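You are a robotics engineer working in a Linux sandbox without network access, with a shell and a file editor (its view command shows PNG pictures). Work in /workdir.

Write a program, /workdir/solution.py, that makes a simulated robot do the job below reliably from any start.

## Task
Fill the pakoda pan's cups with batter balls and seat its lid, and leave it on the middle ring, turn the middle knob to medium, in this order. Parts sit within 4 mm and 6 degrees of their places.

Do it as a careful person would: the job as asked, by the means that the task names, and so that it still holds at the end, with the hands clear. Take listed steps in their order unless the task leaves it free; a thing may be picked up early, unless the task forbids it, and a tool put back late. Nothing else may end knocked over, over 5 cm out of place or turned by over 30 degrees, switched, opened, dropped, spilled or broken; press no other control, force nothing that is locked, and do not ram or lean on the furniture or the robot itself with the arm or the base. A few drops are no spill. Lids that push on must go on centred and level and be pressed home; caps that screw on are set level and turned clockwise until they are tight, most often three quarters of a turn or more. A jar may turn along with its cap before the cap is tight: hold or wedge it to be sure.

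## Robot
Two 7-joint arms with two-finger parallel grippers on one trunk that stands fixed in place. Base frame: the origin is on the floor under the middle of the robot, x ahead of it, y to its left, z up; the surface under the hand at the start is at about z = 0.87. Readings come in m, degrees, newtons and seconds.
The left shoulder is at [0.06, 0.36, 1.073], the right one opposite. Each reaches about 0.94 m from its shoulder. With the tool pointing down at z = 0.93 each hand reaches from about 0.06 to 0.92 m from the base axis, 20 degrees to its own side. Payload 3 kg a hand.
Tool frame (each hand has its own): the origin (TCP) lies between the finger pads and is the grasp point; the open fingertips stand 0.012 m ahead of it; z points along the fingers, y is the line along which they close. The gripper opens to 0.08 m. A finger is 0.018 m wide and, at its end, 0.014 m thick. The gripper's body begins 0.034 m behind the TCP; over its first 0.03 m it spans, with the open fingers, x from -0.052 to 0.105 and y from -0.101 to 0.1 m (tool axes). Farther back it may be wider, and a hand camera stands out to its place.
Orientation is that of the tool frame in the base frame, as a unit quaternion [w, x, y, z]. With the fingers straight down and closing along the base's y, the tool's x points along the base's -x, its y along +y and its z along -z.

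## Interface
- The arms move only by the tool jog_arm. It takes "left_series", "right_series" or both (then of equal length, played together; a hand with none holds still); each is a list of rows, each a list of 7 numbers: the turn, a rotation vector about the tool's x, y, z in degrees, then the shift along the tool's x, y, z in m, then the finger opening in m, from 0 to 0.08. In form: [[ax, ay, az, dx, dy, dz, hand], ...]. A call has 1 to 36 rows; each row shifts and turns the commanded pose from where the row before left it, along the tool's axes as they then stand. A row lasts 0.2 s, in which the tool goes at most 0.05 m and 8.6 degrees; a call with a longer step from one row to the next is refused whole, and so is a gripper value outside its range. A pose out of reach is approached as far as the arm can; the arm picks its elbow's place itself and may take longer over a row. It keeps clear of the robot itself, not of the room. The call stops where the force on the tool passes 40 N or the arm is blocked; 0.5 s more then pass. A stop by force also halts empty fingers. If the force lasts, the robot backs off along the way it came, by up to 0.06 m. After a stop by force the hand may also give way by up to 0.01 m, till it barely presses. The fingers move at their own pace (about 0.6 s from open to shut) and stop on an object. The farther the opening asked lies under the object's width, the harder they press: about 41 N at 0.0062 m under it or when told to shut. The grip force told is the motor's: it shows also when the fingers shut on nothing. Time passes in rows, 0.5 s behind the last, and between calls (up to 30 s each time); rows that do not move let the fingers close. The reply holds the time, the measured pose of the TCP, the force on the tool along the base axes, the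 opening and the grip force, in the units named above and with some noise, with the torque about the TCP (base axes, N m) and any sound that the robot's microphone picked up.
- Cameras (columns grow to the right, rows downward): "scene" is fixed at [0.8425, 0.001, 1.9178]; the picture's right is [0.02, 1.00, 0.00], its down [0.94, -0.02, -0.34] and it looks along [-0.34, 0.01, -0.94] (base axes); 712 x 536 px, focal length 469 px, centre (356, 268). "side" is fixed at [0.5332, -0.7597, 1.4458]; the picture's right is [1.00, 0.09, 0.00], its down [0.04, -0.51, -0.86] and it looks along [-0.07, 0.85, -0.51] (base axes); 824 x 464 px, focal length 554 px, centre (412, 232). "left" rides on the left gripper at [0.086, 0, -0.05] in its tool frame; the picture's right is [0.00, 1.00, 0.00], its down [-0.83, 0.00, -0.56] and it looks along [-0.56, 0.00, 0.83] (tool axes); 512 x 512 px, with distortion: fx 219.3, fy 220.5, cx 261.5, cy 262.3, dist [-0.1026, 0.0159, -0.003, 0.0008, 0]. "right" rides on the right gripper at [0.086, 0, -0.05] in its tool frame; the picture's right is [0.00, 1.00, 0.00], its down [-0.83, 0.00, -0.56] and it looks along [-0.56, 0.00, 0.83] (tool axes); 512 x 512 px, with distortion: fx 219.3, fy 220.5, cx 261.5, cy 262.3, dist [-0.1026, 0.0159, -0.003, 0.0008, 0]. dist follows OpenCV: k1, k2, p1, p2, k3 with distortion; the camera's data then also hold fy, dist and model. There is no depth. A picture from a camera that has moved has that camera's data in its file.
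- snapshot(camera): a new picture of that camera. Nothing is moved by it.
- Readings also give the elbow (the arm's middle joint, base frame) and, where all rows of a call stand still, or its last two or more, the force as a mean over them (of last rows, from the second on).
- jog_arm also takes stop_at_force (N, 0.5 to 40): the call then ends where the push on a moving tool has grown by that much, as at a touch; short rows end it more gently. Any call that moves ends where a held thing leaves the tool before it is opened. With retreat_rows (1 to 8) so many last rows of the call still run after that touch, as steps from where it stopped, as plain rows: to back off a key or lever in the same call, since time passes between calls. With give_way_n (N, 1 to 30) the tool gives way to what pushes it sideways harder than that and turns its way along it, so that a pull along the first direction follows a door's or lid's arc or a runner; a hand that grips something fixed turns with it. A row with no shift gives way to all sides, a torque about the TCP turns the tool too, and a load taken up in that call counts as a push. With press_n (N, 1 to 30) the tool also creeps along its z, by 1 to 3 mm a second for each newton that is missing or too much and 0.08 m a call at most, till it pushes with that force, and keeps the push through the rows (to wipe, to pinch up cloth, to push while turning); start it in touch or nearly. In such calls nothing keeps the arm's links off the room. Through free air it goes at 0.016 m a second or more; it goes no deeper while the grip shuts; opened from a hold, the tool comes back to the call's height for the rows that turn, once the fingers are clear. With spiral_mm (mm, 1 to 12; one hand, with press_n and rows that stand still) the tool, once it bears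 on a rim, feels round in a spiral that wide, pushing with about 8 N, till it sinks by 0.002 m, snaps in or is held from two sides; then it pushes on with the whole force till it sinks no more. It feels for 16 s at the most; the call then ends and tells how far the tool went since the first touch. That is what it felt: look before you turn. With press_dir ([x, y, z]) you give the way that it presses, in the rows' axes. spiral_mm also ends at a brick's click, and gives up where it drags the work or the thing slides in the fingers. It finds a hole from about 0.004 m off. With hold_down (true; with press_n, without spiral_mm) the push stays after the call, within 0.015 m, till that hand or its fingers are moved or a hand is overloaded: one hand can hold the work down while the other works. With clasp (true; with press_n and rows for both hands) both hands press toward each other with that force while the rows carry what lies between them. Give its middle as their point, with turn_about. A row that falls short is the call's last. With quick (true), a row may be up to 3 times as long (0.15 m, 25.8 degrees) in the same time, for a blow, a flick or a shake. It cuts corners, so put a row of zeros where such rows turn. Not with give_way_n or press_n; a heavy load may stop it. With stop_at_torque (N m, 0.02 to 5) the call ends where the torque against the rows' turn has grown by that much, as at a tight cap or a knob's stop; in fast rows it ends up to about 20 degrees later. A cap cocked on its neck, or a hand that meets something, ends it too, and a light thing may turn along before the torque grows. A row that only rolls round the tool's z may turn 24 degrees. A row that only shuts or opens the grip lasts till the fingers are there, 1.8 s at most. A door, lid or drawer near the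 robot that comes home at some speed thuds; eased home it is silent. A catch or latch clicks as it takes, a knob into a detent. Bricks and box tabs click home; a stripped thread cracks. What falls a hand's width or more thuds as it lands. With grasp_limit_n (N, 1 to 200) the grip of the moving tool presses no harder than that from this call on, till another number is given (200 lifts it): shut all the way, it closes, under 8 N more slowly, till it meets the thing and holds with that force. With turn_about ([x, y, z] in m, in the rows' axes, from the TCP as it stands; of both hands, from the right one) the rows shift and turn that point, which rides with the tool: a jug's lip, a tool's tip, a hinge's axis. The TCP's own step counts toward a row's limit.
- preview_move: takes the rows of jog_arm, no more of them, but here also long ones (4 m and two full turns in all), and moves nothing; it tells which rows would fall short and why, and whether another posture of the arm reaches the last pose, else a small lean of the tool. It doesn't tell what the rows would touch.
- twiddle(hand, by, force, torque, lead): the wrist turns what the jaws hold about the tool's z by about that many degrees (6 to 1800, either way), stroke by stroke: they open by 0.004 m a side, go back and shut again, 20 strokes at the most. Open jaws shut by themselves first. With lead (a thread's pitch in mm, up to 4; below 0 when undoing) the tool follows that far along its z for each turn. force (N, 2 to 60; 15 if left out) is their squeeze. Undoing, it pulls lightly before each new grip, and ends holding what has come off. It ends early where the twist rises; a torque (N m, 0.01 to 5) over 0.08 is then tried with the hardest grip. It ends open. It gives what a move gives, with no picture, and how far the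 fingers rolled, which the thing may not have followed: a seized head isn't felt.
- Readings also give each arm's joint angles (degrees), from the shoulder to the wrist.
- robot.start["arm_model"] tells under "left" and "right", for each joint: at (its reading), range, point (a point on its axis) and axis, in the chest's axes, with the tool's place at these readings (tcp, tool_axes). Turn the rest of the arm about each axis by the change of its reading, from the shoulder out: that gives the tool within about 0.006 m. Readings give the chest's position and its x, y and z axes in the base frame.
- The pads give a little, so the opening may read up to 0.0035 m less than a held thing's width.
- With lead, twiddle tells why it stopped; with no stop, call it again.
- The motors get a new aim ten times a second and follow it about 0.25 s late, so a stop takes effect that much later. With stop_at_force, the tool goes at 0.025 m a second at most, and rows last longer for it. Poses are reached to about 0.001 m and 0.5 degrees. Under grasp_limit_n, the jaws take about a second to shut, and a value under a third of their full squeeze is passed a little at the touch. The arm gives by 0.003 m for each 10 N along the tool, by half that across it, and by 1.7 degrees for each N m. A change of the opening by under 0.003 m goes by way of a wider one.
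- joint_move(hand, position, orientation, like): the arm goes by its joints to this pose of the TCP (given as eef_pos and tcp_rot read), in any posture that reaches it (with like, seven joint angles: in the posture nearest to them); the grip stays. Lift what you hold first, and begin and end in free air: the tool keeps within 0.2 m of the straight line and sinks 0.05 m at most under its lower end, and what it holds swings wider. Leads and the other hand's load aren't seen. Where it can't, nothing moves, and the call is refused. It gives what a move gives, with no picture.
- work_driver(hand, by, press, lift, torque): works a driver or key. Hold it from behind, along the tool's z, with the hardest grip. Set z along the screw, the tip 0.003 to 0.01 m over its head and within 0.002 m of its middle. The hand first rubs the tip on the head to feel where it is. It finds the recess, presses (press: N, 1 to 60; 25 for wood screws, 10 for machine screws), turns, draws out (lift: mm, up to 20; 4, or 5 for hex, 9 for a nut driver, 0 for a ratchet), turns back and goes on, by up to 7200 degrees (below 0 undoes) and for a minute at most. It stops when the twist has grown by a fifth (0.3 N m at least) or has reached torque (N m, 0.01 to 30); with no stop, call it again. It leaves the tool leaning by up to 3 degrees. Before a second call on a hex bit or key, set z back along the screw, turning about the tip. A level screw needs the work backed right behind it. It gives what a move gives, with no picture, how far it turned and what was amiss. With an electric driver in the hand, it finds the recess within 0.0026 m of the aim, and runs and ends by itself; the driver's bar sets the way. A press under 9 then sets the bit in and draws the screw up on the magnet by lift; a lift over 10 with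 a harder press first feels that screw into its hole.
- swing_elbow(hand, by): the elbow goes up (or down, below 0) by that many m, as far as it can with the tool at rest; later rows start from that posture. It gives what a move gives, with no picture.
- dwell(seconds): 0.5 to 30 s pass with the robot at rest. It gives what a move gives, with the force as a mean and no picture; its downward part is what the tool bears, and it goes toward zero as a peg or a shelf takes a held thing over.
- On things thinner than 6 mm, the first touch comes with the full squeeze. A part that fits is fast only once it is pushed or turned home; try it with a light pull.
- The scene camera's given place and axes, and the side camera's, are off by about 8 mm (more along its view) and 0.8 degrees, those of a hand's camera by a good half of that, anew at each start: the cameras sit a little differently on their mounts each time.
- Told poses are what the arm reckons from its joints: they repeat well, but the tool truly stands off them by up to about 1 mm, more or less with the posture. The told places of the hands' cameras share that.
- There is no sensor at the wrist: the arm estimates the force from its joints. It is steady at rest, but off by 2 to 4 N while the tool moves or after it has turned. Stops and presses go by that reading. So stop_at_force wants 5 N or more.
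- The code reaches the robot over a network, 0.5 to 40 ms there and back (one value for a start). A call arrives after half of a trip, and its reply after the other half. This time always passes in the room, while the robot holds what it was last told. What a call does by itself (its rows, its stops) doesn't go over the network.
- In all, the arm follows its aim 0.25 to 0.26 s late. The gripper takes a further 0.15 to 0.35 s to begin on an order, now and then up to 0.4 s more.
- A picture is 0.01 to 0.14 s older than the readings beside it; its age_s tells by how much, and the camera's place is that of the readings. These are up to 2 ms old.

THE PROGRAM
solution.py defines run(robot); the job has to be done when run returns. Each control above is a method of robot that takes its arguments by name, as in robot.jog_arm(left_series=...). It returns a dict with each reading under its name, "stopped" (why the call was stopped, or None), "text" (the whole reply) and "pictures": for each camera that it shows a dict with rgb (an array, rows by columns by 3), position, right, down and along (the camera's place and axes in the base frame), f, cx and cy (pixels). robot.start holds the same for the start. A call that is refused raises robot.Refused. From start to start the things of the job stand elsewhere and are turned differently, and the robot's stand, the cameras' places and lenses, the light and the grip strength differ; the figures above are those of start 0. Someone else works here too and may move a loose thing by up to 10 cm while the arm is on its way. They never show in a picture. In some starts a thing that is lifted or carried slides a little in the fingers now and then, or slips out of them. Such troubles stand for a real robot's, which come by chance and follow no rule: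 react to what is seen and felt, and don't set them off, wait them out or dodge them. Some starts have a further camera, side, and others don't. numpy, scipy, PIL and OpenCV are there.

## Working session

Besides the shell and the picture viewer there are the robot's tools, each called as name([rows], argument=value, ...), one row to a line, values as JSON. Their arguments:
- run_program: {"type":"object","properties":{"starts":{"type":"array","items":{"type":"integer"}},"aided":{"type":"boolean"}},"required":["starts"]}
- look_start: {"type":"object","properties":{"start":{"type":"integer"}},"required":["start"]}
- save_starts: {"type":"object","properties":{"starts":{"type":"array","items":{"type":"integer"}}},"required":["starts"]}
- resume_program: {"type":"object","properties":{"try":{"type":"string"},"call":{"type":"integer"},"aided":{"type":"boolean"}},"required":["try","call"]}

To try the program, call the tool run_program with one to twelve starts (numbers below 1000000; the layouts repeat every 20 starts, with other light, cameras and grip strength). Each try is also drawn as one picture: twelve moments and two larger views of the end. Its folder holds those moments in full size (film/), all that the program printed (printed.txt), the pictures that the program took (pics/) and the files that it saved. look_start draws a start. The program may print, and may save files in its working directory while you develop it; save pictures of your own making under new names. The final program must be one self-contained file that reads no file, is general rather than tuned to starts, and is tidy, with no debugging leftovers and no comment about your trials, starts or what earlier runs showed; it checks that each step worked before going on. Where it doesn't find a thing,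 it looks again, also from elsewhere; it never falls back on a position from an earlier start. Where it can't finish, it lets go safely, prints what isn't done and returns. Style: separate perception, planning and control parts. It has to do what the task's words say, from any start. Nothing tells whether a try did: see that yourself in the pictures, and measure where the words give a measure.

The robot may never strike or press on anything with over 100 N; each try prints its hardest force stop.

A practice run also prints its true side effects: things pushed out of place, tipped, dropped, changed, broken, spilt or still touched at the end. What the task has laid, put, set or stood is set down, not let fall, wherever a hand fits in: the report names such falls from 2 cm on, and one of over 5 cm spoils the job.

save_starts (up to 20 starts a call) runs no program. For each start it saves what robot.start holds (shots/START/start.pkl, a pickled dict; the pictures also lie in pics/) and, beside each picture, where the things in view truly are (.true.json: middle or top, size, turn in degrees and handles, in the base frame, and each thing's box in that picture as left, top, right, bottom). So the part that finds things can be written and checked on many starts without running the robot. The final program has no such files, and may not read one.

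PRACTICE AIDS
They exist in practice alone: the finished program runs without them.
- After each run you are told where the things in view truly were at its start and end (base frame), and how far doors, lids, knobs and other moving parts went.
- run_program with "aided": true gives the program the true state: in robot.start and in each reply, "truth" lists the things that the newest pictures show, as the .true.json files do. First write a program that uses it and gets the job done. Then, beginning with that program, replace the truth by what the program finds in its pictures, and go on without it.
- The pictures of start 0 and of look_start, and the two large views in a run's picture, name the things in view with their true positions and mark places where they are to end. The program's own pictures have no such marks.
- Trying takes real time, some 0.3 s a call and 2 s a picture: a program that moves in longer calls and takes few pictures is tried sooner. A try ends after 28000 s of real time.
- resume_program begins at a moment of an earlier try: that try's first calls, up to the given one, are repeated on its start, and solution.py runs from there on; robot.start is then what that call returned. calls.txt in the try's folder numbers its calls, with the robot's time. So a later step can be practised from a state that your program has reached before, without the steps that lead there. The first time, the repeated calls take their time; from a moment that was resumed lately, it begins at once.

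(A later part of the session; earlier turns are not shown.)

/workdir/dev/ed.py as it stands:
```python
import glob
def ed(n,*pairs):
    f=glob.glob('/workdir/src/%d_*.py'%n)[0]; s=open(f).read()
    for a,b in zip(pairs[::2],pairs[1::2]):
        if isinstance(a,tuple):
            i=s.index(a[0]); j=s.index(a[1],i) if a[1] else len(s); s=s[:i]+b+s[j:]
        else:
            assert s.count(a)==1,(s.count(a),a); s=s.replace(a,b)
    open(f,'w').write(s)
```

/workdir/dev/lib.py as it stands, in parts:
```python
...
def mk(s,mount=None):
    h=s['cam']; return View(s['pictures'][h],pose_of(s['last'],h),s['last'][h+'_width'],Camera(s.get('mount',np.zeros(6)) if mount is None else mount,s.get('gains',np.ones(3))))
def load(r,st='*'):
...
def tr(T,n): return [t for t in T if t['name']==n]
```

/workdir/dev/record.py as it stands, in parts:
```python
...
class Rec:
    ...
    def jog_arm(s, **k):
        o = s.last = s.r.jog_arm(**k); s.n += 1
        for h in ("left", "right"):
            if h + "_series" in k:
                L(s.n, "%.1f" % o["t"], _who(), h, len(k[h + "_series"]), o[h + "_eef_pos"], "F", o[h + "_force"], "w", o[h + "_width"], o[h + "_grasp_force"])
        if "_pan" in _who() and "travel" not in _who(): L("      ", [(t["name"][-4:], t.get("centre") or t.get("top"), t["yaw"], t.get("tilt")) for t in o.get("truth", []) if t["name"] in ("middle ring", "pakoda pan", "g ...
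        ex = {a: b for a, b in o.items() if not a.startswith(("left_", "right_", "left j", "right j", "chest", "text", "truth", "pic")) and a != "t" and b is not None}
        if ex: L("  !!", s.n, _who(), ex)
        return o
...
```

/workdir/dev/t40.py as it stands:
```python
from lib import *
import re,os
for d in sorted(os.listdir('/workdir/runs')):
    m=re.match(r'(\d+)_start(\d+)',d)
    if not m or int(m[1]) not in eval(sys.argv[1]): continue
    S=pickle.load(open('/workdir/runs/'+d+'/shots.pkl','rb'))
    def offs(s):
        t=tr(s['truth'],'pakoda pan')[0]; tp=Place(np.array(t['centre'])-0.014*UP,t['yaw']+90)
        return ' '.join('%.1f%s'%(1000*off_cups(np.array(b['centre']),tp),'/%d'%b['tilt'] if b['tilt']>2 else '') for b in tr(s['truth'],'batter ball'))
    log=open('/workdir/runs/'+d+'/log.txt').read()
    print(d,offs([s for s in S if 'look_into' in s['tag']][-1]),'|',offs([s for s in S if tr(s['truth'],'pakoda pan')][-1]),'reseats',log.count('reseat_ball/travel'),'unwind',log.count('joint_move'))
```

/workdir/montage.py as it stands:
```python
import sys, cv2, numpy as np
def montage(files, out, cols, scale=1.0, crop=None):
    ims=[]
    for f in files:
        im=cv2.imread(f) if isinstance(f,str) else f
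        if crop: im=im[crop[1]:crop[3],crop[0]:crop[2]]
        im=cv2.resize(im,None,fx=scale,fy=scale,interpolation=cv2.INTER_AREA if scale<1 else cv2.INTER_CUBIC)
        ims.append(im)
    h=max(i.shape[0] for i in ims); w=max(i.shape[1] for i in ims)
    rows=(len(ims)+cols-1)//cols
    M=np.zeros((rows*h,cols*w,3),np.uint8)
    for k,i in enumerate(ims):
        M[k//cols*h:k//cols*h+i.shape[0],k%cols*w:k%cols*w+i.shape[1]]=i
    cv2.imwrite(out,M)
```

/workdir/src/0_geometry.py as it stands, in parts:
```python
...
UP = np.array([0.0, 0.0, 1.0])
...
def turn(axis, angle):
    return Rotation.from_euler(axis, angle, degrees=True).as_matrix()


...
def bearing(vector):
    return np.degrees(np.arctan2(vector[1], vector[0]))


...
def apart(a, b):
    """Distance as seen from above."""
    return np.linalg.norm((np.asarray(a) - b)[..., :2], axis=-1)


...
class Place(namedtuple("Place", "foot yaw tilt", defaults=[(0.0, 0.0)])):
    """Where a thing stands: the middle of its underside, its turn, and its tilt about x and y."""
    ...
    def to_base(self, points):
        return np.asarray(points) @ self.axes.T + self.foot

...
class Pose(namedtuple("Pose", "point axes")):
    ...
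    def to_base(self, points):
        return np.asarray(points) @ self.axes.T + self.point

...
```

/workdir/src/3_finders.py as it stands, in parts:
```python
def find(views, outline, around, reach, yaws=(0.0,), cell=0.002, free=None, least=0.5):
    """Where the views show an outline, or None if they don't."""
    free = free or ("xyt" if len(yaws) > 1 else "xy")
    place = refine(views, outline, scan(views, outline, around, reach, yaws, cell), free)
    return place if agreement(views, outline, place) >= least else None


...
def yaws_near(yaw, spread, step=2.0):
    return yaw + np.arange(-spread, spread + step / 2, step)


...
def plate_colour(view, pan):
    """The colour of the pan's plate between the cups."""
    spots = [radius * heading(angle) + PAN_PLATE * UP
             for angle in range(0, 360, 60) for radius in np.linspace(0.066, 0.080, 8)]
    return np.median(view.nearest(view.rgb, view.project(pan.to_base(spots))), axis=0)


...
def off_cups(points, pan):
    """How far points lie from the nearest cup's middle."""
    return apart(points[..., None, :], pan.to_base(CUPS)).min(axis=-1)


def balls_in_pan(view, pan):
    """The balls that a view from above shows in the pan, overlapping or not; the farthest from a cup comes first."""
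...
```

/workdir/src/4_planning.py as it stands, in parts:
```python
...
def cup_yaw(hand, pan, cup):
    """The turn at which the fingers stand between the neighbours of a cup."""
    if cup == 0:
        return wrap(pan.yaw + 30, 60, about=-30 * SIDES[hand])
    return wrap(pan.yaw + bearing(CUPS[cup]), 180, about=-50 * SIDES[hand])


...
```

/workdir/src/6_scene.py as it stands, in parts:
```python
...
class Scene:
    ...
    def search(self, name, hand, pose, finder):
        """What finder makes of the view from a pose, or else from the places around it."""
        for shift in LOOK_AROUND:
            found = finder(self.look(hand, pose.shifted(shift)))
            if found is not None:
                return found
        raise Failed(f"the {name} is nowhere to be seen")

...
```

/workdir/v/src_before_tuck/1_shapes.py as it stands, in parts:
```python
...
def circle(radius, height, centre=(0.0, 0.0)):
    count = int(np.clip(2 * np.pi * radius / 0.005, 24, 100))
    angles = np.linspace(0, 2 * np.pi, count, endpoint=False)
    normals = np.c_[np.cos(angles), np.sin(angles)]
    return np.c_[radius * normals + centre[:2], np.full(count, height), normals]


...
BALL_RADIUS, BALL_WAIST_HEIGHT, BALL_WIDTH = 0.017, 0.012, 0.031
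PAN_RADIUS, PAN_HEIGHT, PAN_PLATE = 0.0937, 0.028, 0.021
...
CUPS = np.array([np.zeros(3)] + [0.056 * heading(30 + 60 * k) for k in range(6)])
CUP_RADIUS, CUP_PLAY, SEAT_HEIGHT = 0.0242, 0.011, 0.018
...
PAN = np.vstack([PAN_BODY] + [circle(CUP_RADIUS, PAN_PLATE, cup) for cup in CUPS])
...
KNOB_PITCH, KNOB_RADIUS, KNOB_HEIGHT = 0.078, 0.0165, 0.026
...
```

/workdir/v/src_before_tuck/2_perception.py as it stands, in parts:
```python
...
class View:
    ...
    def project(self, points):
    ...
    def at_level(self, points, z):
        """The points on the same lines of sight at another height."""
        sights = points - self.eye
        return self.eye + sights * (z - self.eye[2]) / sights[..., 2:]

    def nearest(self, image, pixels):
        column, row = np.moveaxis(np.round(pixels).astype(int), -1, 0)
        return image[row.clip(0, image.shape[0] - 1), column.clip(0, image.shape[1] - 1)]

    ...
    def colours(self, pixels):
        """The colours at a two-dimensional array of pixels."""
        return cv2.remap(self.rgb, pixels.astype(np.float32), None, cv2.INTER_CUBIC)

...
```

```bash
cd /workdir/dev; python3 t40.py "(18,20)"; cat > t41.py <<'E'
from lib import *
import re,os
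rows=[]
for d in sorted(os.listdir('/workdir/runs')):
    m=re.match(r'(\d+)_start(\d+)',d)
    if not m or int(m[1]) not in (13,14,15,17,18,20): continue
    S=load(int(m[1]),int(m[2]))
    for s in S:
        if s['cam']=='right' and s['tag'].startswith('fill_cups') and s['tag'].endswith('find_pan'):
            if not tr(s['truth'],'pakoda pan'): continue
            t=tr(s['truth'],'pakoda pan')[0]; tp=Place(np.array(t['centre'])-0.014*UP,t['yaw']+90)
            B=[b for b in tr(s['truth'],'batter ball') if off_cups(np.array(b['centre']),tp)<0.01]
            if len(B)<3: continue
            rows.append((d,s,tp,B))
pickle.dump([(d,s,tuple(tp),B) for d,s,tp,B in rows],open('inpan.pkl','wb')); print(len(rows)); print(rows[0][3][0]); print(tr(rows[0][1]['truth'],'pakoda pan'))
E
python3 t41.py
```

```text
018_start0 2.0 1.8 2.1 2.0 0.1 1.7 1.1 | 2.0 2.0 2.3 2.5 0.4 2.0 0.6 reseats 0 unwind 0
018_start1 1.0 2.1 1.1 3.4 3.6 4.5 2.0 | 0.0 1.7 1.2 2.7 4.7 4.4 1.4 reseats 2 unwind 0
018_start11 1.0 2.7 2.9 5.6 3.2 1.0 3.1 | 1.4 2.5 2.8 5.0 3.6 1.5 3.4 reseats 3 unwind 0
018_start12 0.5 0.0 2.5 1.0 1.4 3.5 1.5 | 1.1 2.0 5.1 1.2 5.1 3.2 2.3 reseats 0 unwind 0
018_start16 2.2 2.9 1.0 2.2 2.1 2.0 1.1 | 2.2 4.3 2.2 2.5 1.8 2.2 2.1 reseats 0 unwind 0
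018_start19 3.2 1.0 2.7 2.3 1.3 2.0 0.0 | 2.8 1.7 3.0 2.8 2.3 2.8 0.8 reseats 0 unwind 0
018_start4 2.8 3.0 2.0 0.0 1.5 1.8 2.1 | 3.2 3.3 2.2 0.8 2.2 2.3 1.7 reseats 0 unwind 0
018_start5 2.0 1.3 1.4 1.0 1.3 3.3 1.5 | 2.0 1.6 1.4 3.3 1.5 4.9 0.9 reseats 0 unwind 0
018_start7 2.2 1.5 3.3 2.0 0.9 3.5 2.2 | 2.0 1.5 3.7 1.0 0.2 4.1 2.0 reseats 1 unwind 0
018_start9 0.2 2.4 2.2 1.0 4.2 1.4 3.3 | 0.2 0.9 3.2 1.0 2.2 2.0 3.0 reseats 0 unwind 0
020_start1 2.8 1.0 1.5 1.9 2.3 1.0 3.6 | 2.2 2.1 1.2 1.9 4.2 2.6 3.3 reseats 1 unwind 0
020_start10 2.8 0.6 2.3 2.2 0.8 2.2 2.2 | 4.2 2.0 2.1 2.0 1.2 5.0 4.3 reseats 0 unwind 0
020_start11 2.2 2.7 2.3 1.4/100 2.0 1.0 2.1 | 1.4 3.4 1.4 2.2/100 2.5 1.5 2.1 reseats 2 unwind 0
020_start14 2.0 1.8 0.2 1.5 2.3 1.0 1.0 | 1.4 1.8 1.3 1.5 1.4 0.9 0.0 reseats 0 unwind 0
020_start15 1.0 1.3 3.0 2.8 2.0 3.0 1.5 | 1.0 0.5 2.2 3.6 1.5 2.5 1.1 reseats 0 unwind 0
020_start7 1.4 1.2 2.1 3.0 2.0 3.5 1.4 | 1.0 1.2 1.7 2.0 1.9 4.0 1.2 reseats 3 unwind 0
020_start8 2.2 1.0 0.2 2.2 1.0 1.0 0.2 | 1.0 0.4 1.9 0.2 1.5 4.7 0.7 reseats 0 unwind 0
020_start9 1.0 0.2 1.4 1.5 4.2 1.4 2.9 | 1.4 1.1 1.4 1.1 2.5 3.2 3.4 reseats 0 unwind 0
75
{'name': 'batter ball', 'centre': [0.388, 0.097, 0.893], 'size': [0.034, 0.033, 0.028], 'yaw': -129.0, 'tilt': 0, 'foot_top_z': [0.879, 0.907]}
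[{'name': 'pakoda pan', 'centre': [0.389, 0.096, 0.888], 'size': [0.256, 0.189, 0.029], 'yaw': -177.0, 'tilt': 0, 'foot_top_z': [0.874, 0.903]}]
```

```bash
cd /workdir/dev; cat > t42.py <<'E'
from lib import *
R=pickle.load(open('inpan.pkl','rb')); E=[]; seen=set()
for d,s,tp,B in R:
    tp=Place(*tp); v=mk(s)
    pan=find([v],PAN,tp.foot,0.006,yaws_near(tp.yaw,4),least=0.5)
    bs=balls_in_pan(v,pan)
    for b in B:
        c=np.array(b['centre']); m=min(bs,key=lambda x:apart(x,c))
        k=apart(tp.to_base(CUPS),c).argmin()
        key=(d,tuple(c))
        if key in seen: continue
        seen.add(key)
        E.append([*(1000*(c-tp.to_base(CUPS[k]))[:2]),*(1000*(m-pan.to_base(CUPS[k]))[:2]),*(1000*(pan.foot-tp.foot)),b['yaw'],*(1000*(m-c)[:2]),*((c-v.eye)[:2]/(v.eye-c)[2]),b['size'][0],b['size'][1]])
E=np.array(E); print(len(E)); 
print('true off mean',E[:,:2].mean(0),'sd',E[:,:2].std(0))
e=E[:,2:4]-E[:,:2]; print('meas err mean',e.mean(0),'sd',e.std(0),'pan err',E[:,4:7].mean(0),E[:,4:7].std(0),'abs',E[:,8:10].mean(0),E[:,8:10].std(0))
a=np.radians(E[:,7]); own=np.c_[e[:,0]*np.cos(a)+e[:,1]*np.sin(a),-e[:,0]*np.sin(a)+e[:,1]*np.cos(a)]; print('own',own.mean(0),own.std(0))
o=E[:,:2]; own=np.c_[o[:,0]*np.cos(a)+o[:,1]*np.sin(a),-o[:,0]*np.sin(a)+o[:,1]*np.cos(a)]; print('true own',own.mean(0),own.std(0))
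for i in (0,1): print(np.polyfit(E[:,10+i],e[:,i],1),E[:,10+i].mean())
print(np.unique(E[:,12:14],axis=0,return_counts=True))
ims=[]
for d,s,tp,B in R[::13]:
    v=mk(s); tp=Place(*tp); st=np.arange(-100,100,.45)/1000
    g=np.dstack([*np.meshgrid(st,st),np.full((len(st),)*2,SEAT_HEIGHT)]); im=v.colours(v.project(tp.to_base(g))).clip(0,255).astype(np.uint8)[...,::-1].copy()
    ims.append(im)
cv2.imwrite('../v/inpan.png',np.vstack([np.hstack(ims[:3]),np.hstack(ims[3:6])]))
E
python3 t42.py
```

```text
381
true off mean [-0.0162 -0.035 ] sd [1.4741 1.5213]
meas err mean [-0.1252  0.7568] sd [1.0004 0.9105] pan err [ 0.218  -0.3384  0.    ] [0.7916 0.8727 0.    ] abs [0.0919 0.4188] [1.183  1.1625]
own [-0.7493  0.6077] [0.9076 0.8146]
true own [ 0.3867 -1.0706] [1.1278 1.386 ]
[ 2.0811 -0.2001] 0.03598827219107075
[1.3678 0.7382] 0.013571587988994195
(array([[0.034, 0.033]]), array([381]))
```

View /workdir/v/inpan.png

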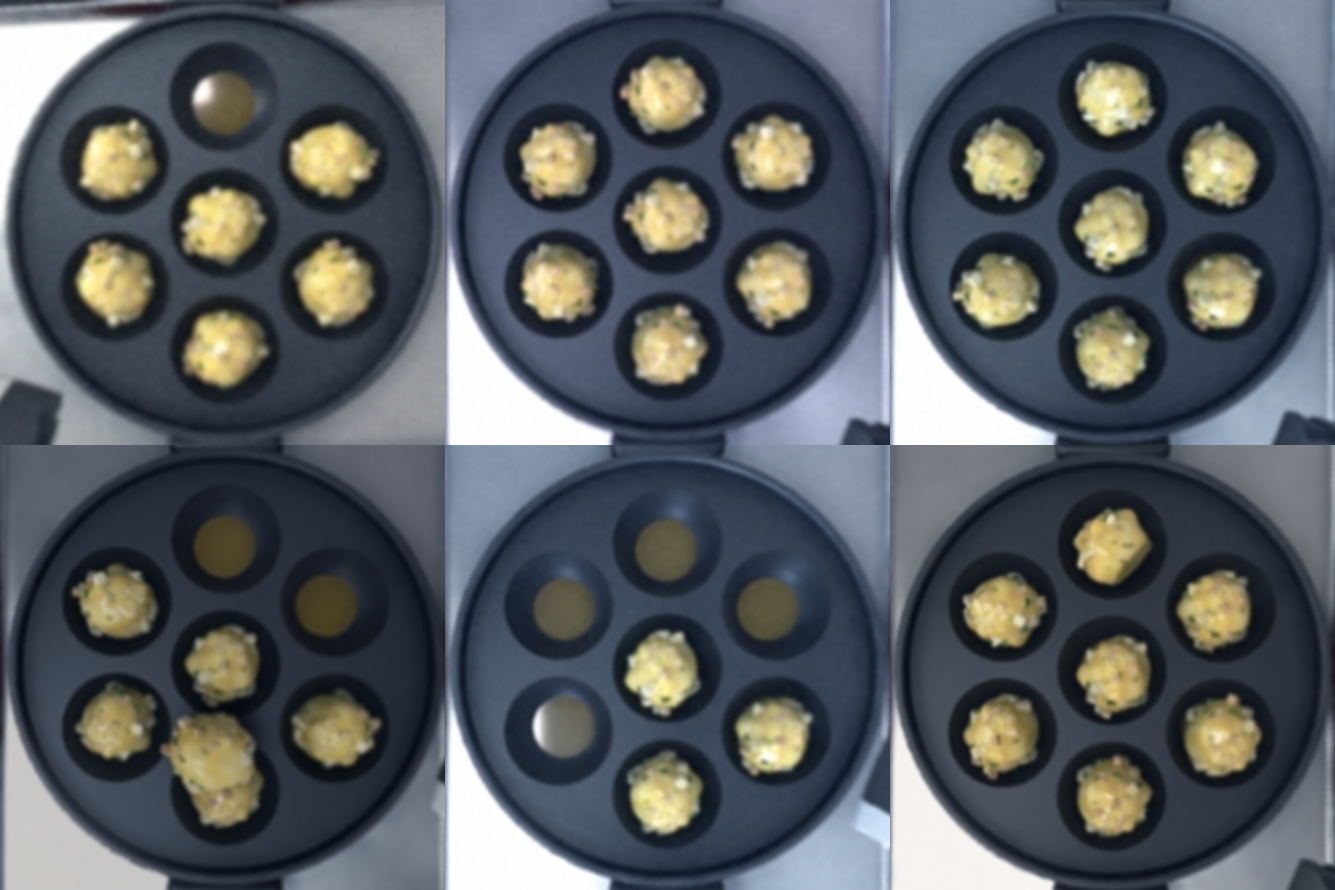

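```bash
cd /workdir/dev; cat > t43.py <<'E'
from lib import *
R=pickle.load(open('inpan.pkl','rb')); done=set(); A=[]
for d,s,tp,B in R:
    if d in done or len(B)<7: continue
    done.add(d); tp=Place(*tp); O=[]
    for b in B:
        c=np.array(b['centre']); k=apart(tp.to_base(CUPS),c).argmin()
        o=1000*(c-tp.to_base(CUPS[k]))-turn('z',b['yaw'])@[.5,-1.0,0]
        y=cup_yaw('right',tp,k); O.append([*o[:2],*(turn('z',-y)@o)[:2],y,k])
    O=np.array(O); A.append(O); print(d,O[:,:2].mean(0).round(1),O[:,:2].std(0).round(1),O[:,2:4].mean(0).round(1),O[:,2:4].std(0).round(1))
A=np.array(A); print('base: run means sd',A[...,:2].mean(1).std(0),'within',(A[...,:2]-A[...,:2].mean(1,keepdims=True)).std((0,1))); print('tool mean',A[...,2:4].mean((0,1)),'sd',A[...,2:4].std((0,1)))
E
python3 t43.py; cat > t44.py <<'E'
from lib import *
R=pickle.load(open('inpan.pkl','rb')); seen=set(); out={}
st=np.arange(-26,26.1,.5)/1000
for d,s,tp,B in R:
    tp=Place(*tp); v=mk(s)
    pan=find([v],PAN,tp.foot,0.006,yaws_near(tp.yaw,4),least=0.5)
    bs=balls_in_pan(v,pan); pc=plate_colour(v,pan)
    if off_cups(bs[0],pan)>.008: continue
    for b in B:
        c=np.array(b['centre']); m=min(bs,key=lambda x:apart(x,c)); k=apart(tp.to_base(CUPS),c).argmin()
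        key=(d,tuple(c))
        if key in seen or b['tilt']>5: continue
        seen.add(key)
        g=np.dstack([*np.meshgrid(st,st),np.zeros((len(st),)*2)]); col=v.colours(v.project(m+g))
        true=(c-tp.to_base(CUPS[k])); base=m-pan.to_base(CUPS[k])
        est={'old':np.zeros(3)}
        for ch in (0,1):
          top=np.median(col[apart(g,0)<.011][:,ch])
          for th in (.1,.25,.4):
            mask=(col[...,ch]>pc[ch]+th*(top-pc[ch]))&(apart(g,0)<.0225)
            lab,_=ndimage.label(mask); mask=ndimage.binary_fill_holes(lab==np.bincount(lab[lab>0]).argmax()); P=g[mask]
            est['cen%d %.2f'%(ch,th)]=P.mean(0)
            D=circle(1,0)[:,:3]; est['stein%d %.2f'%(ch,th)]=2*((P@D.T).max(0)[:,None]*D).mean(0)
            est['encl%d %.2f'%(ch,th)]=np.r_[cv2.minEnclosingCircle((1000*P[:,:2]).astype(np.float32))[0],0]/1000
        for n,e in est.items():
            e=1000*(base+e-true); out.setdefault(n,[]).append([*e[:2],*(turn('z',-b['yaw'])@e)[:2],*((c-v.eye)[:2]/(v.eye-c)[2])])
for n,e in out.items():
    e=np.array(e); print(n,'base',e[:,:2].mean(0).round(2),e[:,:2].std(0).round(2),'own',e[:,2:4].mean(0).round(2),e[:,2:4].std(0).round(2),'max',np.sort(apart(e,0))[-3:].round(1),[np.polyfit(e[:,4+i],e[:,i],1)[0].round(1) for i in (0,1)])
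E
python3 t44.py
```

```text
013_start15 [-0.  -0.6] [0.7 1.2] [ 0.4 -0.7] [0.8 1. ]
013_start17 [-0.7 -0.7] [0.8 0.9] [-0.5 -0.5] [0.9 1.1]
013_start3 [-0.2  0.9] [0.5 0.9] [0.1 0.7] [0.9 0.7]
013_start4 [-0.2  0.1] [0.7 0.3] [0.1 0.4] [0.4 0.5]
013_start6 [ 1.2 -0.5] [0.9 0.7] [ 0.7 -0.5] [1.1 0.9]
014_start10 [-0.5 -0.5] [0.7 0.7] [-0.4  0.2] [0.6 1. ]
014_start11 [0.4 1.4] [0.8 1.6] [1.2 0.3] [2.  0.4]
014_start17 [-0.7 -0.3] [0.9 1.1] [-0.3  0. ] [0.9 1.2]
014_start4 [-0.1 -0.8] [0.7 0.8] [-0.  -0.6] [0.5 1.2]
014_start5 [-1.2  0.7] [1.2 1. ] [-0.3  0.5] [1.2 1.5]
014_start7 [0.1 0. ] [0.9 0.8] [-0.4  0.1] [1.  0.6]
014_start8 [0.6 0.1] [0.7 1.5] [0.  0.3] [1.  1.4]
014_start9 [ 0.3 -0.2] [1.  0.9] [ 0.5 -0.8] [0.8 0.7]
015_start1 [ 0.2 -0. ] [0.8 0.8] [-0.3 -0.2] [0.7 0.9]
015_start12 [ 1.  -0.8] [0.5 0.5] [ 0.5 -0.9] [1.  0.6]
015_start13 [-0.7  0. ] [0.7 1.2] [ 0.2 -0.3] [1.1 1. ]
015_start14 [ 0.2 -0.4] [0.6 0.6] [-0.2 -0.3] [0.5 0.7]
015_start16 [0.4 1. ] [0.5 1.1] [0.2 0.8] [0.6 1.3]
015_start18 [0.5 0.5] [0.7 0.8] [0.4 0.6] [0.8 0.5]
015_start19 [-0.1  1. ] [1.3 1. ] [-0.2  0.6] [1.7 0.7]
015_start2 [-1.5  1.1] [1.1 0.9] [-0.5  0.9] [1.9 0.9]
015_start20 [ 0.3 -0.1] [0.6 0.7] [-0.3  0.1] [0.8 0.5]
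015_start31 [0.3 0.9] [1.3 1. ] [0.8 0.7] [1.3 0.8]
017_start1 [ 1.2 -0. ] [2.7 0.8] [0.5 0.3] [2.5 1.6]
017_start10 [-0.8 -0.5] [0.7 0.3] [-0.7  0.1] [0.6 0.9]
017_start12 [ 0.8 -1.1] [0.7 0.8] [-0.1 -0.9] [1.3 0.8]
017_start15 [-0.5 -0.9] [0.5 1.3] [-0.3 -0.4] [1.3 1. ]
017_start16 [0.1 1.1] [0.8 0.9] [0.1 0.8] [0.7 1.3]
017_start4 [-0.6 -1. ] [0.7 0.7] [-0.5 -0.3] [0.6 1.3]
017_start7 [0.2 0.8] [1.  0.5] [0.4 0.5] [1.  0.7]
018_start0 [-1.1 -0.2] [0.4 0.7] [-0.5  0.7] [0.6 0.8]
018_start1 [ 0.7 -0.5] [1.4 1.8] [ 0.3 -0.5] [2.  1.4]
018_start11 [0.6 1.4] [1.4 1.1] [ 1.  -0.2] [1.5 1.6]
018_start12 [ 1.4 -0.7] [0.8 0.4] [ 0.6 -0.8] [1.2 0.9]
018_start16 [0.1 1. ] [0.8 0.8] [0.2 0.7] [0.7 1.1]
018_start19 [-1.  1.] [0.9 1. ] [-0.9  0.9] [1.2 0.9]
018_start4 [-0.6 -1. ] [0.3 0.6] [-0.7 -0.5] [0.6 0.9]
018_start5 [-0.4  0.7] [1.1 0.8] [-0.3  0.8] [0.9 0.9]
018_start7 [-0.4  1.3] [2.  1.5] [-0.6  0.9] [2.4 1. ]
018_start9 [ 1.2 -0.3] [0.8 1. ] [ 0.6 -0.3] [1.1 1.2]
020_start1 [ 0.  -1.3] [1.  1.7] [-0.4 -1.1] [1.2 1.6]
020_start10 [-0.4 -1.1] [0.8 0.3] [-0.4 -0.3] [1. 1.]
020_start11 [0.4 0.7] [1.3 1.3] [0.4 0.4] [1.7 0.8]
020_start14 [-0.  -0.4] [0.2 1. ] [-0.5 -0. ] [0.7 0.8]
020_start15 [-0.5 -0.9] [1.2 1.1] [-0.3 -0.8] [1.2 1.2]
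020_start7 [-0.4  1.4] [2.  1.3] [-0.4  0.6] [2.5 1. ]
020_start8 [0.5 0. ] [0.4 0.9] [ 0.5 -0.3] [0.6 0.7]
020_start9 [ 1.  -0.8] [1.  0.9] [ 0.5 -0.5] [1.2 1.2]
base: run means sd [0.6656 0.803 ] within [1.0056 0.9924]
tool mean [0.0123 0.0201] sd [1.3131 1.1664]
old base [-0.09  0.78] [0.98 0.91] own [-0.76  0.63] [0.9  0.79] max [3.2 3.5 3.5] [np.float64(2.1), np.float64(1.4)]
cen0 0.10 base [-0.04  0.59] [1.   0.97] own [-0.85  0.89] [0.64 0.61] max [2.8 2.8 3. ] [np.float64(1.7), np.float64(0.9)]
stein0 0.10 base [-0.04  0.56] [1.18 1.16] own [-1.16  0.95] [0.67 0.6 ] max [3.  3.1 3.3] [np.float64(2.1), np.float64(1.0)]
encl0 0.10 base [0.15 0.66] [2.09 2.09] own [-1.71  2.28] [0.75 0.73] max [4.4 4.4 4.8] [np.float64(2.9), np.float64(1.5)]
cen0 0.25 base [-0.11  0.81] [1.   0.94] own [-0.8   0.83] [0.78 0.79] max [2.9 3.  3.4] [np.float64(2.2), np.float64(1.5)]
stein0 0.25 base [-0.12  0.71] [1.15 1.11] own [-1.11  0.85] [0.74 0.76] max [3.1 3.2 3.3] [np.float64(2.4), np.float64(1.4)]
encl0 0.25 base [0.1  0.79] [2.08 2.07] own [-1.69  2.25] [0.78 0.84] max [4.6 4.8 4.8] [np.float64(3.0), np.float64(1.7)]
cen0 0.40 base [-0.23  1.28] [1.04 0.93] own [-0.75  0.69] [1.16 1.13] max [3.5 3.8 4.4] [np.float64(3.1), np.float64(2.4)]
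stein0 0.40 base [-0.23  1.02] [1.13 1.05] own [-1.02  0.7 ] [0.97 0.99] max [3.6 3.8 4.9] [np.float64(2.8), np.float64(1.9)]
encl0 0.40 base [0.03 1.08] [1.98 2.01] own [-1.56  2.13] [1.02 1.06] max [5.1 5.2 5.6] [np.float64(2.7), np.float64(1.9)]
cen1 0.10 base [-0.06  0.62] [1.   0.96] own [-0.83  0.89] [0.66 0.63] max [2.8 2.8 3. ] [np.float64(1.8), np.float64(1.0)]
stein1 0.10 base [-0.05  0.57] [1.18 1.15] own [-1.13  0.96] [0.67 0.61] max [3.  3.1 3.3] [np.float64(2.1), np.float64(1.1)]
encl1 0.10 base [0.13 0.67] [2.1  2.09] own [-1.67  2.3 ] [0.75 0.75] max [4.5 4.5 5.1] [np.float64(3.1), np.float64(1.7)]
cen1 0.25 base [-0.14  0.87] [1.01 0.93] own [-0.77  0.82] [0.82 0.85] max [3.  3.1 3.4] [np.float64(2.3), np.float64(1.7)]
stein1 0.25 base [-0.14  0.73] [1.15 1.1 ] own [-1.08  0.86] [0.75 0.78] max [3.1 3.2 3.3] [np.float64(2.4), np.float64(1.4)]
encl1 0.25 base [0.09 0.79] [2.08 2.06] own [-1.64  2.27] [0.78 0.85] max [4.8 4.8 4.9] [np.float64(3.1), np.float64(1.8)]
cen1 0.40 base [-0.31  1.46] [1.08 0.93] own [-0.73  0.64] [1.33 1.23] max [3.9 4.  4.6] [np.float64(3.4), np.float64(2.7)]
stein1 0.40 base [-0.29  1.14] [1.14 1.05] own [-0.94  0.72] [1.13 1.05] max [4.1 4.1 5.2] [np.float64(2.9), np.float64(2.0)]
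encl1 0.40 base [-0.01  1.23] [1.92 1.94] own [-1.4   2.02] [1.22 1.19] max [5.3 5.5 5.9] [np.float64(2.8), np.float64(1.9)]
```

```bash
cd /workdir/dev; python3 - <<'E'
s=open('t44.py').read()
a=s.index("        for ch in (0,1):"); b=s.index("        for n,e in est.items():")
s=s[:a]+'''        for nm,f,ref in (('red',col[...,0],pc[0]),('r-b',(col*s['gains'])@[1,0,-.7],0)):
          top=np.median(f[apart(g,0)<.011])
          for th in (.04,.1,.2):
            mask=(f>ref+th*(top-ref))&(apart(g,0)<.0225)
            lab,_=ndimage.label(mask); mask=ndimage.binary_fill_holes(lab==np.bincount(lab[lab>0]).argmax()); dt=ndimage.distance_transform_edt(mask)/2
            for r in (0,10,13): est['%s %.2f core%d'%(nm,th,r)]=g[dt>min(r,dt.max()-1)].mean(0)
            est['%s %.2f top2'%(nm,th)]=g[dt>dt.max()-2].mean(0)
'''+s[b:]
open('t45.py','w').write(s)
E
python3 t45.py; cat > t46.py <<'E'
from lib import *
for r,st in eval(sys.argv[1]):
    S=load(r,st); print(st); log=open(glob.glob('/workdir/runs/%03d_start%d/log.txt'%(r,st))[0]).read()
    import re
    m=re.search(r'refine PAN \[(.*?)\] (\S+)',log); pan=Place(np.array(m[1].split(),float),float(m[2]))
    for s in S:
        if 'look_into' in s['tag']:
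            v=mk(s); pan=find([v],PAN,pan.foot,0.1,yaws_near(pan.yaw,4)); bs=balls_in_pan(v,pan)
            if len(bs)<7: continue
            print(' '.join('%5.1f,%4.1f'%tuple(1000*(min(bs,key=lambda b:apart(b,c))-c)[:2]) for c in pan.to_base(CUPS)))
E
python3 t46.py "[(22,105),(23,212),(23,215)]"; grep -A0 reseat ../runs/022_start105/log.txt | cut -c1-150 | head -10
```

```text
old base [-0.09  0.78] [0.98 0.91] own [-0.76  0.63] [0.9  0.79] max [3.2 3.5 3.5] [np.float64(2.1), np.float64(1.4)]
red 0.04 core0 base [-0.03  0.54] [1.01 0.98] own [-0.87  0.9 ] [0.61 0.58] max [2.7 2.9 3.2] [np.float64(1.6), np.float64(0.8)]
red 0.04 core10 base [0.01 0.55] [0.96 0.92] own [-0.52  1.03] [0.61 0.59] max [2.5 2.6 2.8] [np.float64(1.4), np.float64(0.8)]
red 0.04 core13 base [0.02 0.55] [0.95 0.93] own [-0.5   1.05] [0.61 0.6 ] max [2.7 2.7 2.7] [np.float64(1.3), np.float64(0.7)]
red 0.04 top2 base [0.02 0.55] [0.95 0.93] own [-0.49  1.05] [0.61 0.6 ] max [2.6 2.6 2.7] [np.float64(1.3), np.float64(0.7)]
red 0.10 core0 base [-0.04  0.59] [1.   0.97] own [-0.85  0.89] [0.64 0.61] max [2.8 2.8 3. ] [np.float64(1.7), np.float64(0.9)]
red 0.10 core10 base [-0.    0.62] [0.98 0.94] own [-0.5   1.06] [0.66 0.65] max [2.7 2.9 3. ] [np.float64(1.6), np.float64(1.0)]
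red 0.10 core13 base [0.01 0.63] [0.99 0.96] own [-0.47  1.08] [0.68 0.67] max [2.9 2.9 3.1] [np.float64(1.6), np.float64(1.0)]
red 0.10 top2 base [0.01 0.64] [0.99 0.96] own [-0.48  1.08] [0.68 0.67] max [2.9 2.9 3.2] [np.float64(1.6), np.float64(1.0)]
red 0.20 core0 base [-0.08  0.72] [1.   0.95] own [-0.82  0.85] [0.72 0.71] max [2.9 2.9 3.2] [np.float64(2.0), np.float64(1.2)]
red 0.20 core10 base [-0.03  0.83] [1.05 1.  ] own [-0.46  1.12] [0.8  0.83] max [3.2 3.3 3.4] [np.float64(2.2), np.float64(1.8)]
red 0.20 core13 base [0.01 0.87] [1.07 1.03] own [-0.4   1.13] [0.88 0.86] max [3.3 3.3 3.3] [np.float64(2.2), np.float64(1.9)]
red 0.20 top2 base [0.   0.87] [1.07 1.03] own [-0.43  1.14] [0.86 0.86] max [3.3 3.3 3.3] [np.float64(2.2), np.float64(1.9)]
r-b 0.04 core0 base [-0.19  0.79] [1.02 1.02] own [-0.85  0.89] [0.71 0.85] max [3.8 4.1 4.2] [np.float64(1.1), np.float64(0.1)]
r-b 0.04 core10 base [-0.1   0.72] [0.95 0.97] own [-0.55  1.  ] [0.66 0.81] max [3.8 3.9 4.2] [np.float64(0.8), np.float64(0.2)]
r-b 0.04 core13 base [-0.08  0.7 ] [0.95 0.98] own [-0.5   1.02] [0.64 0.8 ] max [3.8 4.  4.3] [np.float64(0.8), np.float64(0.3)]
r-b 0.04 top2 base [-0.07  0.68] [0.94 0.98] own [-0.48  1.02] [0.63 0.8 ] max [3.8 4.2 4.2] [np.float64(0.7), np.float64(0.3)]
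r-b 0.10 core0 base [-0.06  0.57] [0.99 0.96] own [-0.89  0.87] [0.6  0.57] max [2.6 2.8 2.8] [np.float64(1.2), np.float64(0.4)]
r-b 0.10 core10 base [-0.02  0.55] [0.94 0.9 ] own [-0.56  1.  ] [0.58 0.58] max [2.4 2.5 2.7] [np.float64(1.0), np.float64(0.3)]
r-b 0.10 core13 base [-0.02  0.55] [0.93 0.9 ] own [-0.51  1.02] [0.57 0.59] max [2.4 2.5 2.6] [np.float64(0.9), np.float64(0.2)]
r-b 0.10 top2 base [-0.01  0.55] [0.93 0.89] own [-0.49  1.02] [0.57 0.59] max [2.5 2.5 2.6] [np.float64(0.8), np.float64(0.2)]
r-b 0.20 core0 base [-0.06  0.61] [0.98 0.95] own [-0.87  0.85] [0.64 0.61] max [2.6 2.8 2.9] [np.float64(1.4), np.float64(0.6)]
r-b 0.20 core10 base [-0.02  0.6 ] [0.96 0.91] own [-0.56  1.02] [0.62 0.61] max [2.5 2.6 2.9] [np.float64(1.2), np.float64(0.5)]
r-b 0.20 core13 base [-0.01  0.6 ] [0.95 0.92] own [-0.5   1.05] [0.61 0.62] max [2.5 2.7 2.8] [np.float64(1.1), np.float64(0.5)]
r-b 0.20 top2 base [-0.01  0.6 ] [0.95 0.92] own [-0.49  1.05] [0.62 0.63] max [2.5 2.7 2.8] [np.float64(1.1), np.float64(0.5)]
105
 -2.0, 1.1   1.6, 2.0   0.1, 3.0  -1.4, 3.0  -2.5, 0.1   1.0,-0.0   0.6, 2.0
 -2.0, 1.1   1.6, 3.0   0.1, 3.0  -0.4, 3.0  -2.5, 0.1   1.0,-0.0   0.6, 2.0
 -2.0, 1.1  -0.4, 2.0   1.1, 3.0  -0.4, 3.0  -2.5, 0.1   1.0,-0.0   0.6, 2.0
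 -2.0, 1.1  -0.4, 2.0  -0.0, 0.0  -0.4, 4.0  -2.5, 0.1   1.0,-0.0   0.6, 2.0
 -2.0, 1.1  -0.4, 2.0  -0.0, 0.0  -0.4, 3.0  -2.5, 0.1   1.0,-0.0   0.6, 3.0
 -2.0, 1.1  -0.4, 2.0  -0.0, 0.0  -0.4, 3.0  -2.5, 0.1   1.0,-0.0   2.6, 2.9
212
 -1.0, 1.0   0.5, 3.0  -1.0, 4.0  -0.5, 1.0  -0.5, 2.0  -1.0,-0.0   1.5, 2.0
 -1.0, 1.0   0.5, 3.0  -1.0, 2.0  -0.5, 1.0  -1.5, 2.0  -1.0,-0.0   1.5, 2.0
 -1.0, 1.0  -1.5,-0.0  -0.0, 3.0  -0.5, 1.0  -1.5, 2.0  -1.0,-0.0   1.5, 2.0
 -0.0, 1.0  -0.5,-0.0  -0.0, 2.0  -0.5, 1.0  -1.5, 3.0  -1.0,-0.0   1.5, 2.0
 -1.0, 1.0  -1.5,-0.0  -0.0, 2.0  -0.5, 1.0   0.5, 2.0  -1.0,-0.0   0.5, 2.0
215
 -2.0, 1.0  -0.5, 2.0   0.0, 1.0  -1.5, 3.0   0.5, 2.0   0.0, 1.0  -0.5, 1.0
 -2.0, 1.0  -1.5, 3.0   0.0, 1.0  -0.5, 2.0   0.5, 2.0   0.0, 1.0  -0.5, 0.0
 -2.0, 1.0  -0.5, 1.0   0.0, 1.0  -0.5, 2.0   0.5, 2.0   0.0, 1.0  -0.5, 0.0
117 219.7 fill_cups/reseat_ball/travel right 15 [0.3576, 0.0466, 0.9389] F [0.8, -0.1, -0.2] w 0.0483 0.1
118 222.2 fill_cups/reseat_ball/take_ball/feel right 10 [0.358, 0.0467, 0.909] F [-0.7, -0.2, 0.7] w 0.0483 0.0
119 224.7 fill_cups/reseat_ball/take_ball/grip right 1 [0.3576, 0.0467, 0.9108] F [-1.7, -1.5, 5.0] w 0.0255 7.6
120 226.0 fill_cups/reseat_ball right 4 [0.3589, 0.0445, 0.9117] F [-1.2, 2.5, 4.3] w 0.0239 7.7
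121 227.5 fill_cups/reseat_ball/grip right 1 [0.3591, 0.0446, 0.9115] F [0.8, -0.1, 0.6] w 0.0407 0.0
--
124 233.7 fill_cups/reseat_ball/travel right 10 [0.458, 0.0443, 0.9392] F [-1.7, -1.0, 0.5] w 0.0479 0.1
125 236.2 fill_cups/reseat_ball/take_ball/feel right 10 [0.4585, 0.0434, 0.9083] F [0.5, 0.5, 0.8] w 0.0479 0.1
126 238.5 fill_cups/reseat_ball/take_ball/grip right 1 [0.4584, 0.0444, 0.9114] F [0.7, 1.4, 2.7] w 0.0255 8.2
127 240.3 fill_cups/reseat_ball right 4 [0.457, 0.0416, 0.9117] F [0.8, 1.3, 4.5] w 0.0251 9.0
```

```bash
cd /workdir/dev; python3 - <<'E'
from lib import *
O=[]
for st in range(20):
    T=[]
    for f in glob.glob('/workdir/shots/%d/pics/*.true.json'%st):
        j=json.load(open(f)); T+= j if isinstance(j,list) else j.get('things',[])
    p=tr(T,'pakoda pan'); l=tr(T,'glass lid')
    if not p or not l: continue
    p=p[0]; l=l[0]; b=[b for b in tr(T,'batter ball') if b['yaw']==p['yaw']]
    if not b or l['yaw']!=p['yaw']: continue
    d=np.subtract(p['centre'],l['centre']); o=turn('z',-bearing(d))@np.subtract(b[0]['centre'],p['centre'])
    if abs(o[0]-.185)<.005: O.append([apart(d,0),*o[:2]])
O=1000*np.array(O); print(len(O),O.mean(0),O.std(0))
E
cat /workdir/shots/1/pics/*scene*.true.json | python3 -c "
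import json,sys
j=json.load(sys.stdin); j=j if isinstance(j,list) else j['things']
print(set(k for t in j for k in t)); print([t for t in j if t['name'] in ('pakoda pan','glass lid','middle ring')])"
```

```text
17 [254.9754 185.0134 -35.9964] [0.1957 0.4487 0.6755]
{'moves', 'shut_open', 'handles', 'yaw', 'centre', 'box', 'axis', 'pivot', 'now', 'size', 'foot_top_z', 'top', 'name', 'tilt'}
[{'name': 'middle ring', 'top': [0.894, 0.054, 0.916], 'size': [0.17, 0.17], 'yaw': -90.0}, {'name': 'pakoda pan', 'centre': [0.461, 0.067, 0.888], 'size': [0.256, 0.189, 0.029], 'yaw': -90.0, 'tilt': 0, 'foot_top_z': [0.874, 0.903], 'box': [300, 296, 368, 389]}, {'name': 'glass lid', 'centre': [0.459, 0.322, 0.904], 'size': [0.177, 0.177, 0.06], 'yaw': -90.0, 'tilt': 0, 'foot_top_z': [0.874, 0.934], 'box': [261, 401, 330, 475]}]
```

View /workdir/start0/pics/000_side.png

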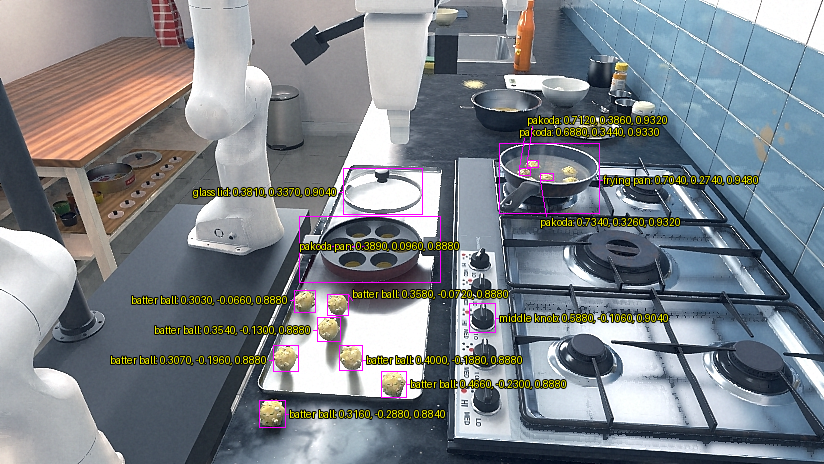

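```bash
cd /workdir/dev; python3 - <<'E'
from ed import ed
ed(0,'''class Place(''','''def level_grid(half, cell, z=0.0):
    """A square of points about the z axis."""
    steps = np.linspace(-half, half, 2 * round(half / cell) + 1)
    return np.dstack([*np.meshgrid(steps, steps), np.full((len(steps),) * 2, z)])


class Place(''')
ed(3,'''    steps = np.arange(-100, 101) / 1000
    grid = np.dstack([*np.meshgrid(steps, steps), np.full((len(steps),) * 2, SEAT_HEIGHT)])
''','''    grid = level_grid(0.1, 0.001, SEAT_HEIGHT)
''','''    disc = apart(grid, 0)[80:-80, 80:-80] < 0.99 * BALL_RADIUS
''','''    disc = apart(level_grid(0.02, 0.001), 0) < 0.99 * BALL_RADIUS
''','''    steps = np.arange(-0.0145, 0.0146, 0.0005)
    spots = np.dstack([*np.meshgrid(steps, steps), np.full((len(steps),) * 2, KNOB_HEIGHT)])
''','''    spots = level_grid(0.0145, 0.0005, KNOB_HEIGHT)
''','apart(spots, 0) <= steps[-1]','apart(spots, 0) <= 0.0145',
'''            height = SEAT_HEIGHT if off_cups(spot, pan) < CUP_PLAY else PAN_PLATE + BALL_WAIST_HEIGHT
            balls.append(view.at_level(spot, pan.foot[2] + height))
''','''            on_plate = view.at_level(spot, pan.foot[2] + PAN_PLATE + BALL_WAIST_HEIGHT)
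            balls.append(ball_middle(view, spot) if off_cups(spot, pan) < CUP_PLAY else on_plate)
''','''def balls_in_pan(''','''def ball_middle(view, rough):
    """The middle of a ball's round body against the dark of its cup, without the bits that stick out."""
    grid = level_grid(0.024, 0.0005)
    warmth = view.nearest(view.balanced, view.project(rough + grid)) @ [1, 0, -0.7]
    body = (warmth > 0.15 * np.median(warmth[apart(grid, 0) < 0.011])) & (apart(grid, 0) < BALL_RADIUS + 0.004)
    depth = ndimage.distance_transform_edt(ndimage.binary_fill_holes(body))
    return rough + grid[depth >= 0.75 * depth.max()].mean(axis=0)


def balls_in_pan(''')
ed(1,'0.0242, 0.011, 0.018','0.0242, 0.011, 0.019')
E
cat >> t42.py <<'E'
core=E[:,:2]+np.c_[-.3*np.cos(a)-1.05*np.sin(a),-.3*np.sin(a)+1.05*np.cos(a)]; e=E[:,2:4]-core; r=apart(core,0)
print('core err',e.mean(0),e.std(0),np.sort(apart(e,0))[-5:]); print([(round(float(x),1),round(float(y),1)) for x,y in sorted(zip(r,apart(E[:,2:4],0)))[-22:]])
E
python3 t42.py | tail -8; python3 - <<'E'
import pickle
S=pickle.load(open('/workdir/runs/022_start105/shots.pkl','rb'))
s=[s for s in S if 'look_into' in s['tag']][1]; print(s['n'],s['mount'].tolist(),s['gains'].tolist())
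E
grep -E 'refine (TRAY|PAN)' ../runs/022_start105/log.txt | head -2; sed -n 115,118p ../runs/022_start105/calls.txt | cut -c1-100
```

```text
meas err mean [-0.1031  0.5288] sd [0.926  0.9384] pan err [ 0.218  -0.3384  0.    ] [0.7916 0.8727 0.    ] abs [0.1141 0.1908] [1.1131 1.1973]
own [-0.5234  0.9567] [0.6104 0.6831]
true own [ 0.3867 -1.0706] [1.1278 1.386 ]
[ 0.0071 -0.1033] 0.03598827219107075
[-0.7864  0.5395] 0.013571587988994195
(array([[0.034, 0.033]]), array([381]))
core err [-0.1743  0.4765] [0.6102 0.5177] [2.7328 2.7634 2.8903 3.536  3.9999]
[(3.1, 2.9), (3.1, 3.3), (3.1, 2.0), (3.1, 2.2), (3.1, 2.7), (3.1, 3.9), (3.2, 3.3), (3.3, 2.7), (3.4, 4.9), (3.4, 3.4), (3.4, 3.0), (3.6, 3.2), (4.1, 3.1), (4.6, 4.1), (4.6, 2.7), (4.7, 5.2), (4.8, 4.8), (5.1, 3.8), (5.6, 5.3), (6.0, 6.3), (6.0, 6.5), (7.5, 3.5)]
116 [-0.001471755047065256, -0.002265009757182017, 0.008210374380128458, 0.0015853352634115786, -0.004331244137436951, 0.004686168580954146] [0.9630926468506612, 1.0, 1.0022974631401824]
    refine TRAY [0.4065 0.0152 0.8699] -1.7 [0.82] 
    refine PAN [0.4066 0.014  0.8739] -1.5 [0.9] 
115 216.0 s jog_arm
116 216.0 s snapshot
117 219.7 s jog_arm
118 222.2 s jog_arm
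```

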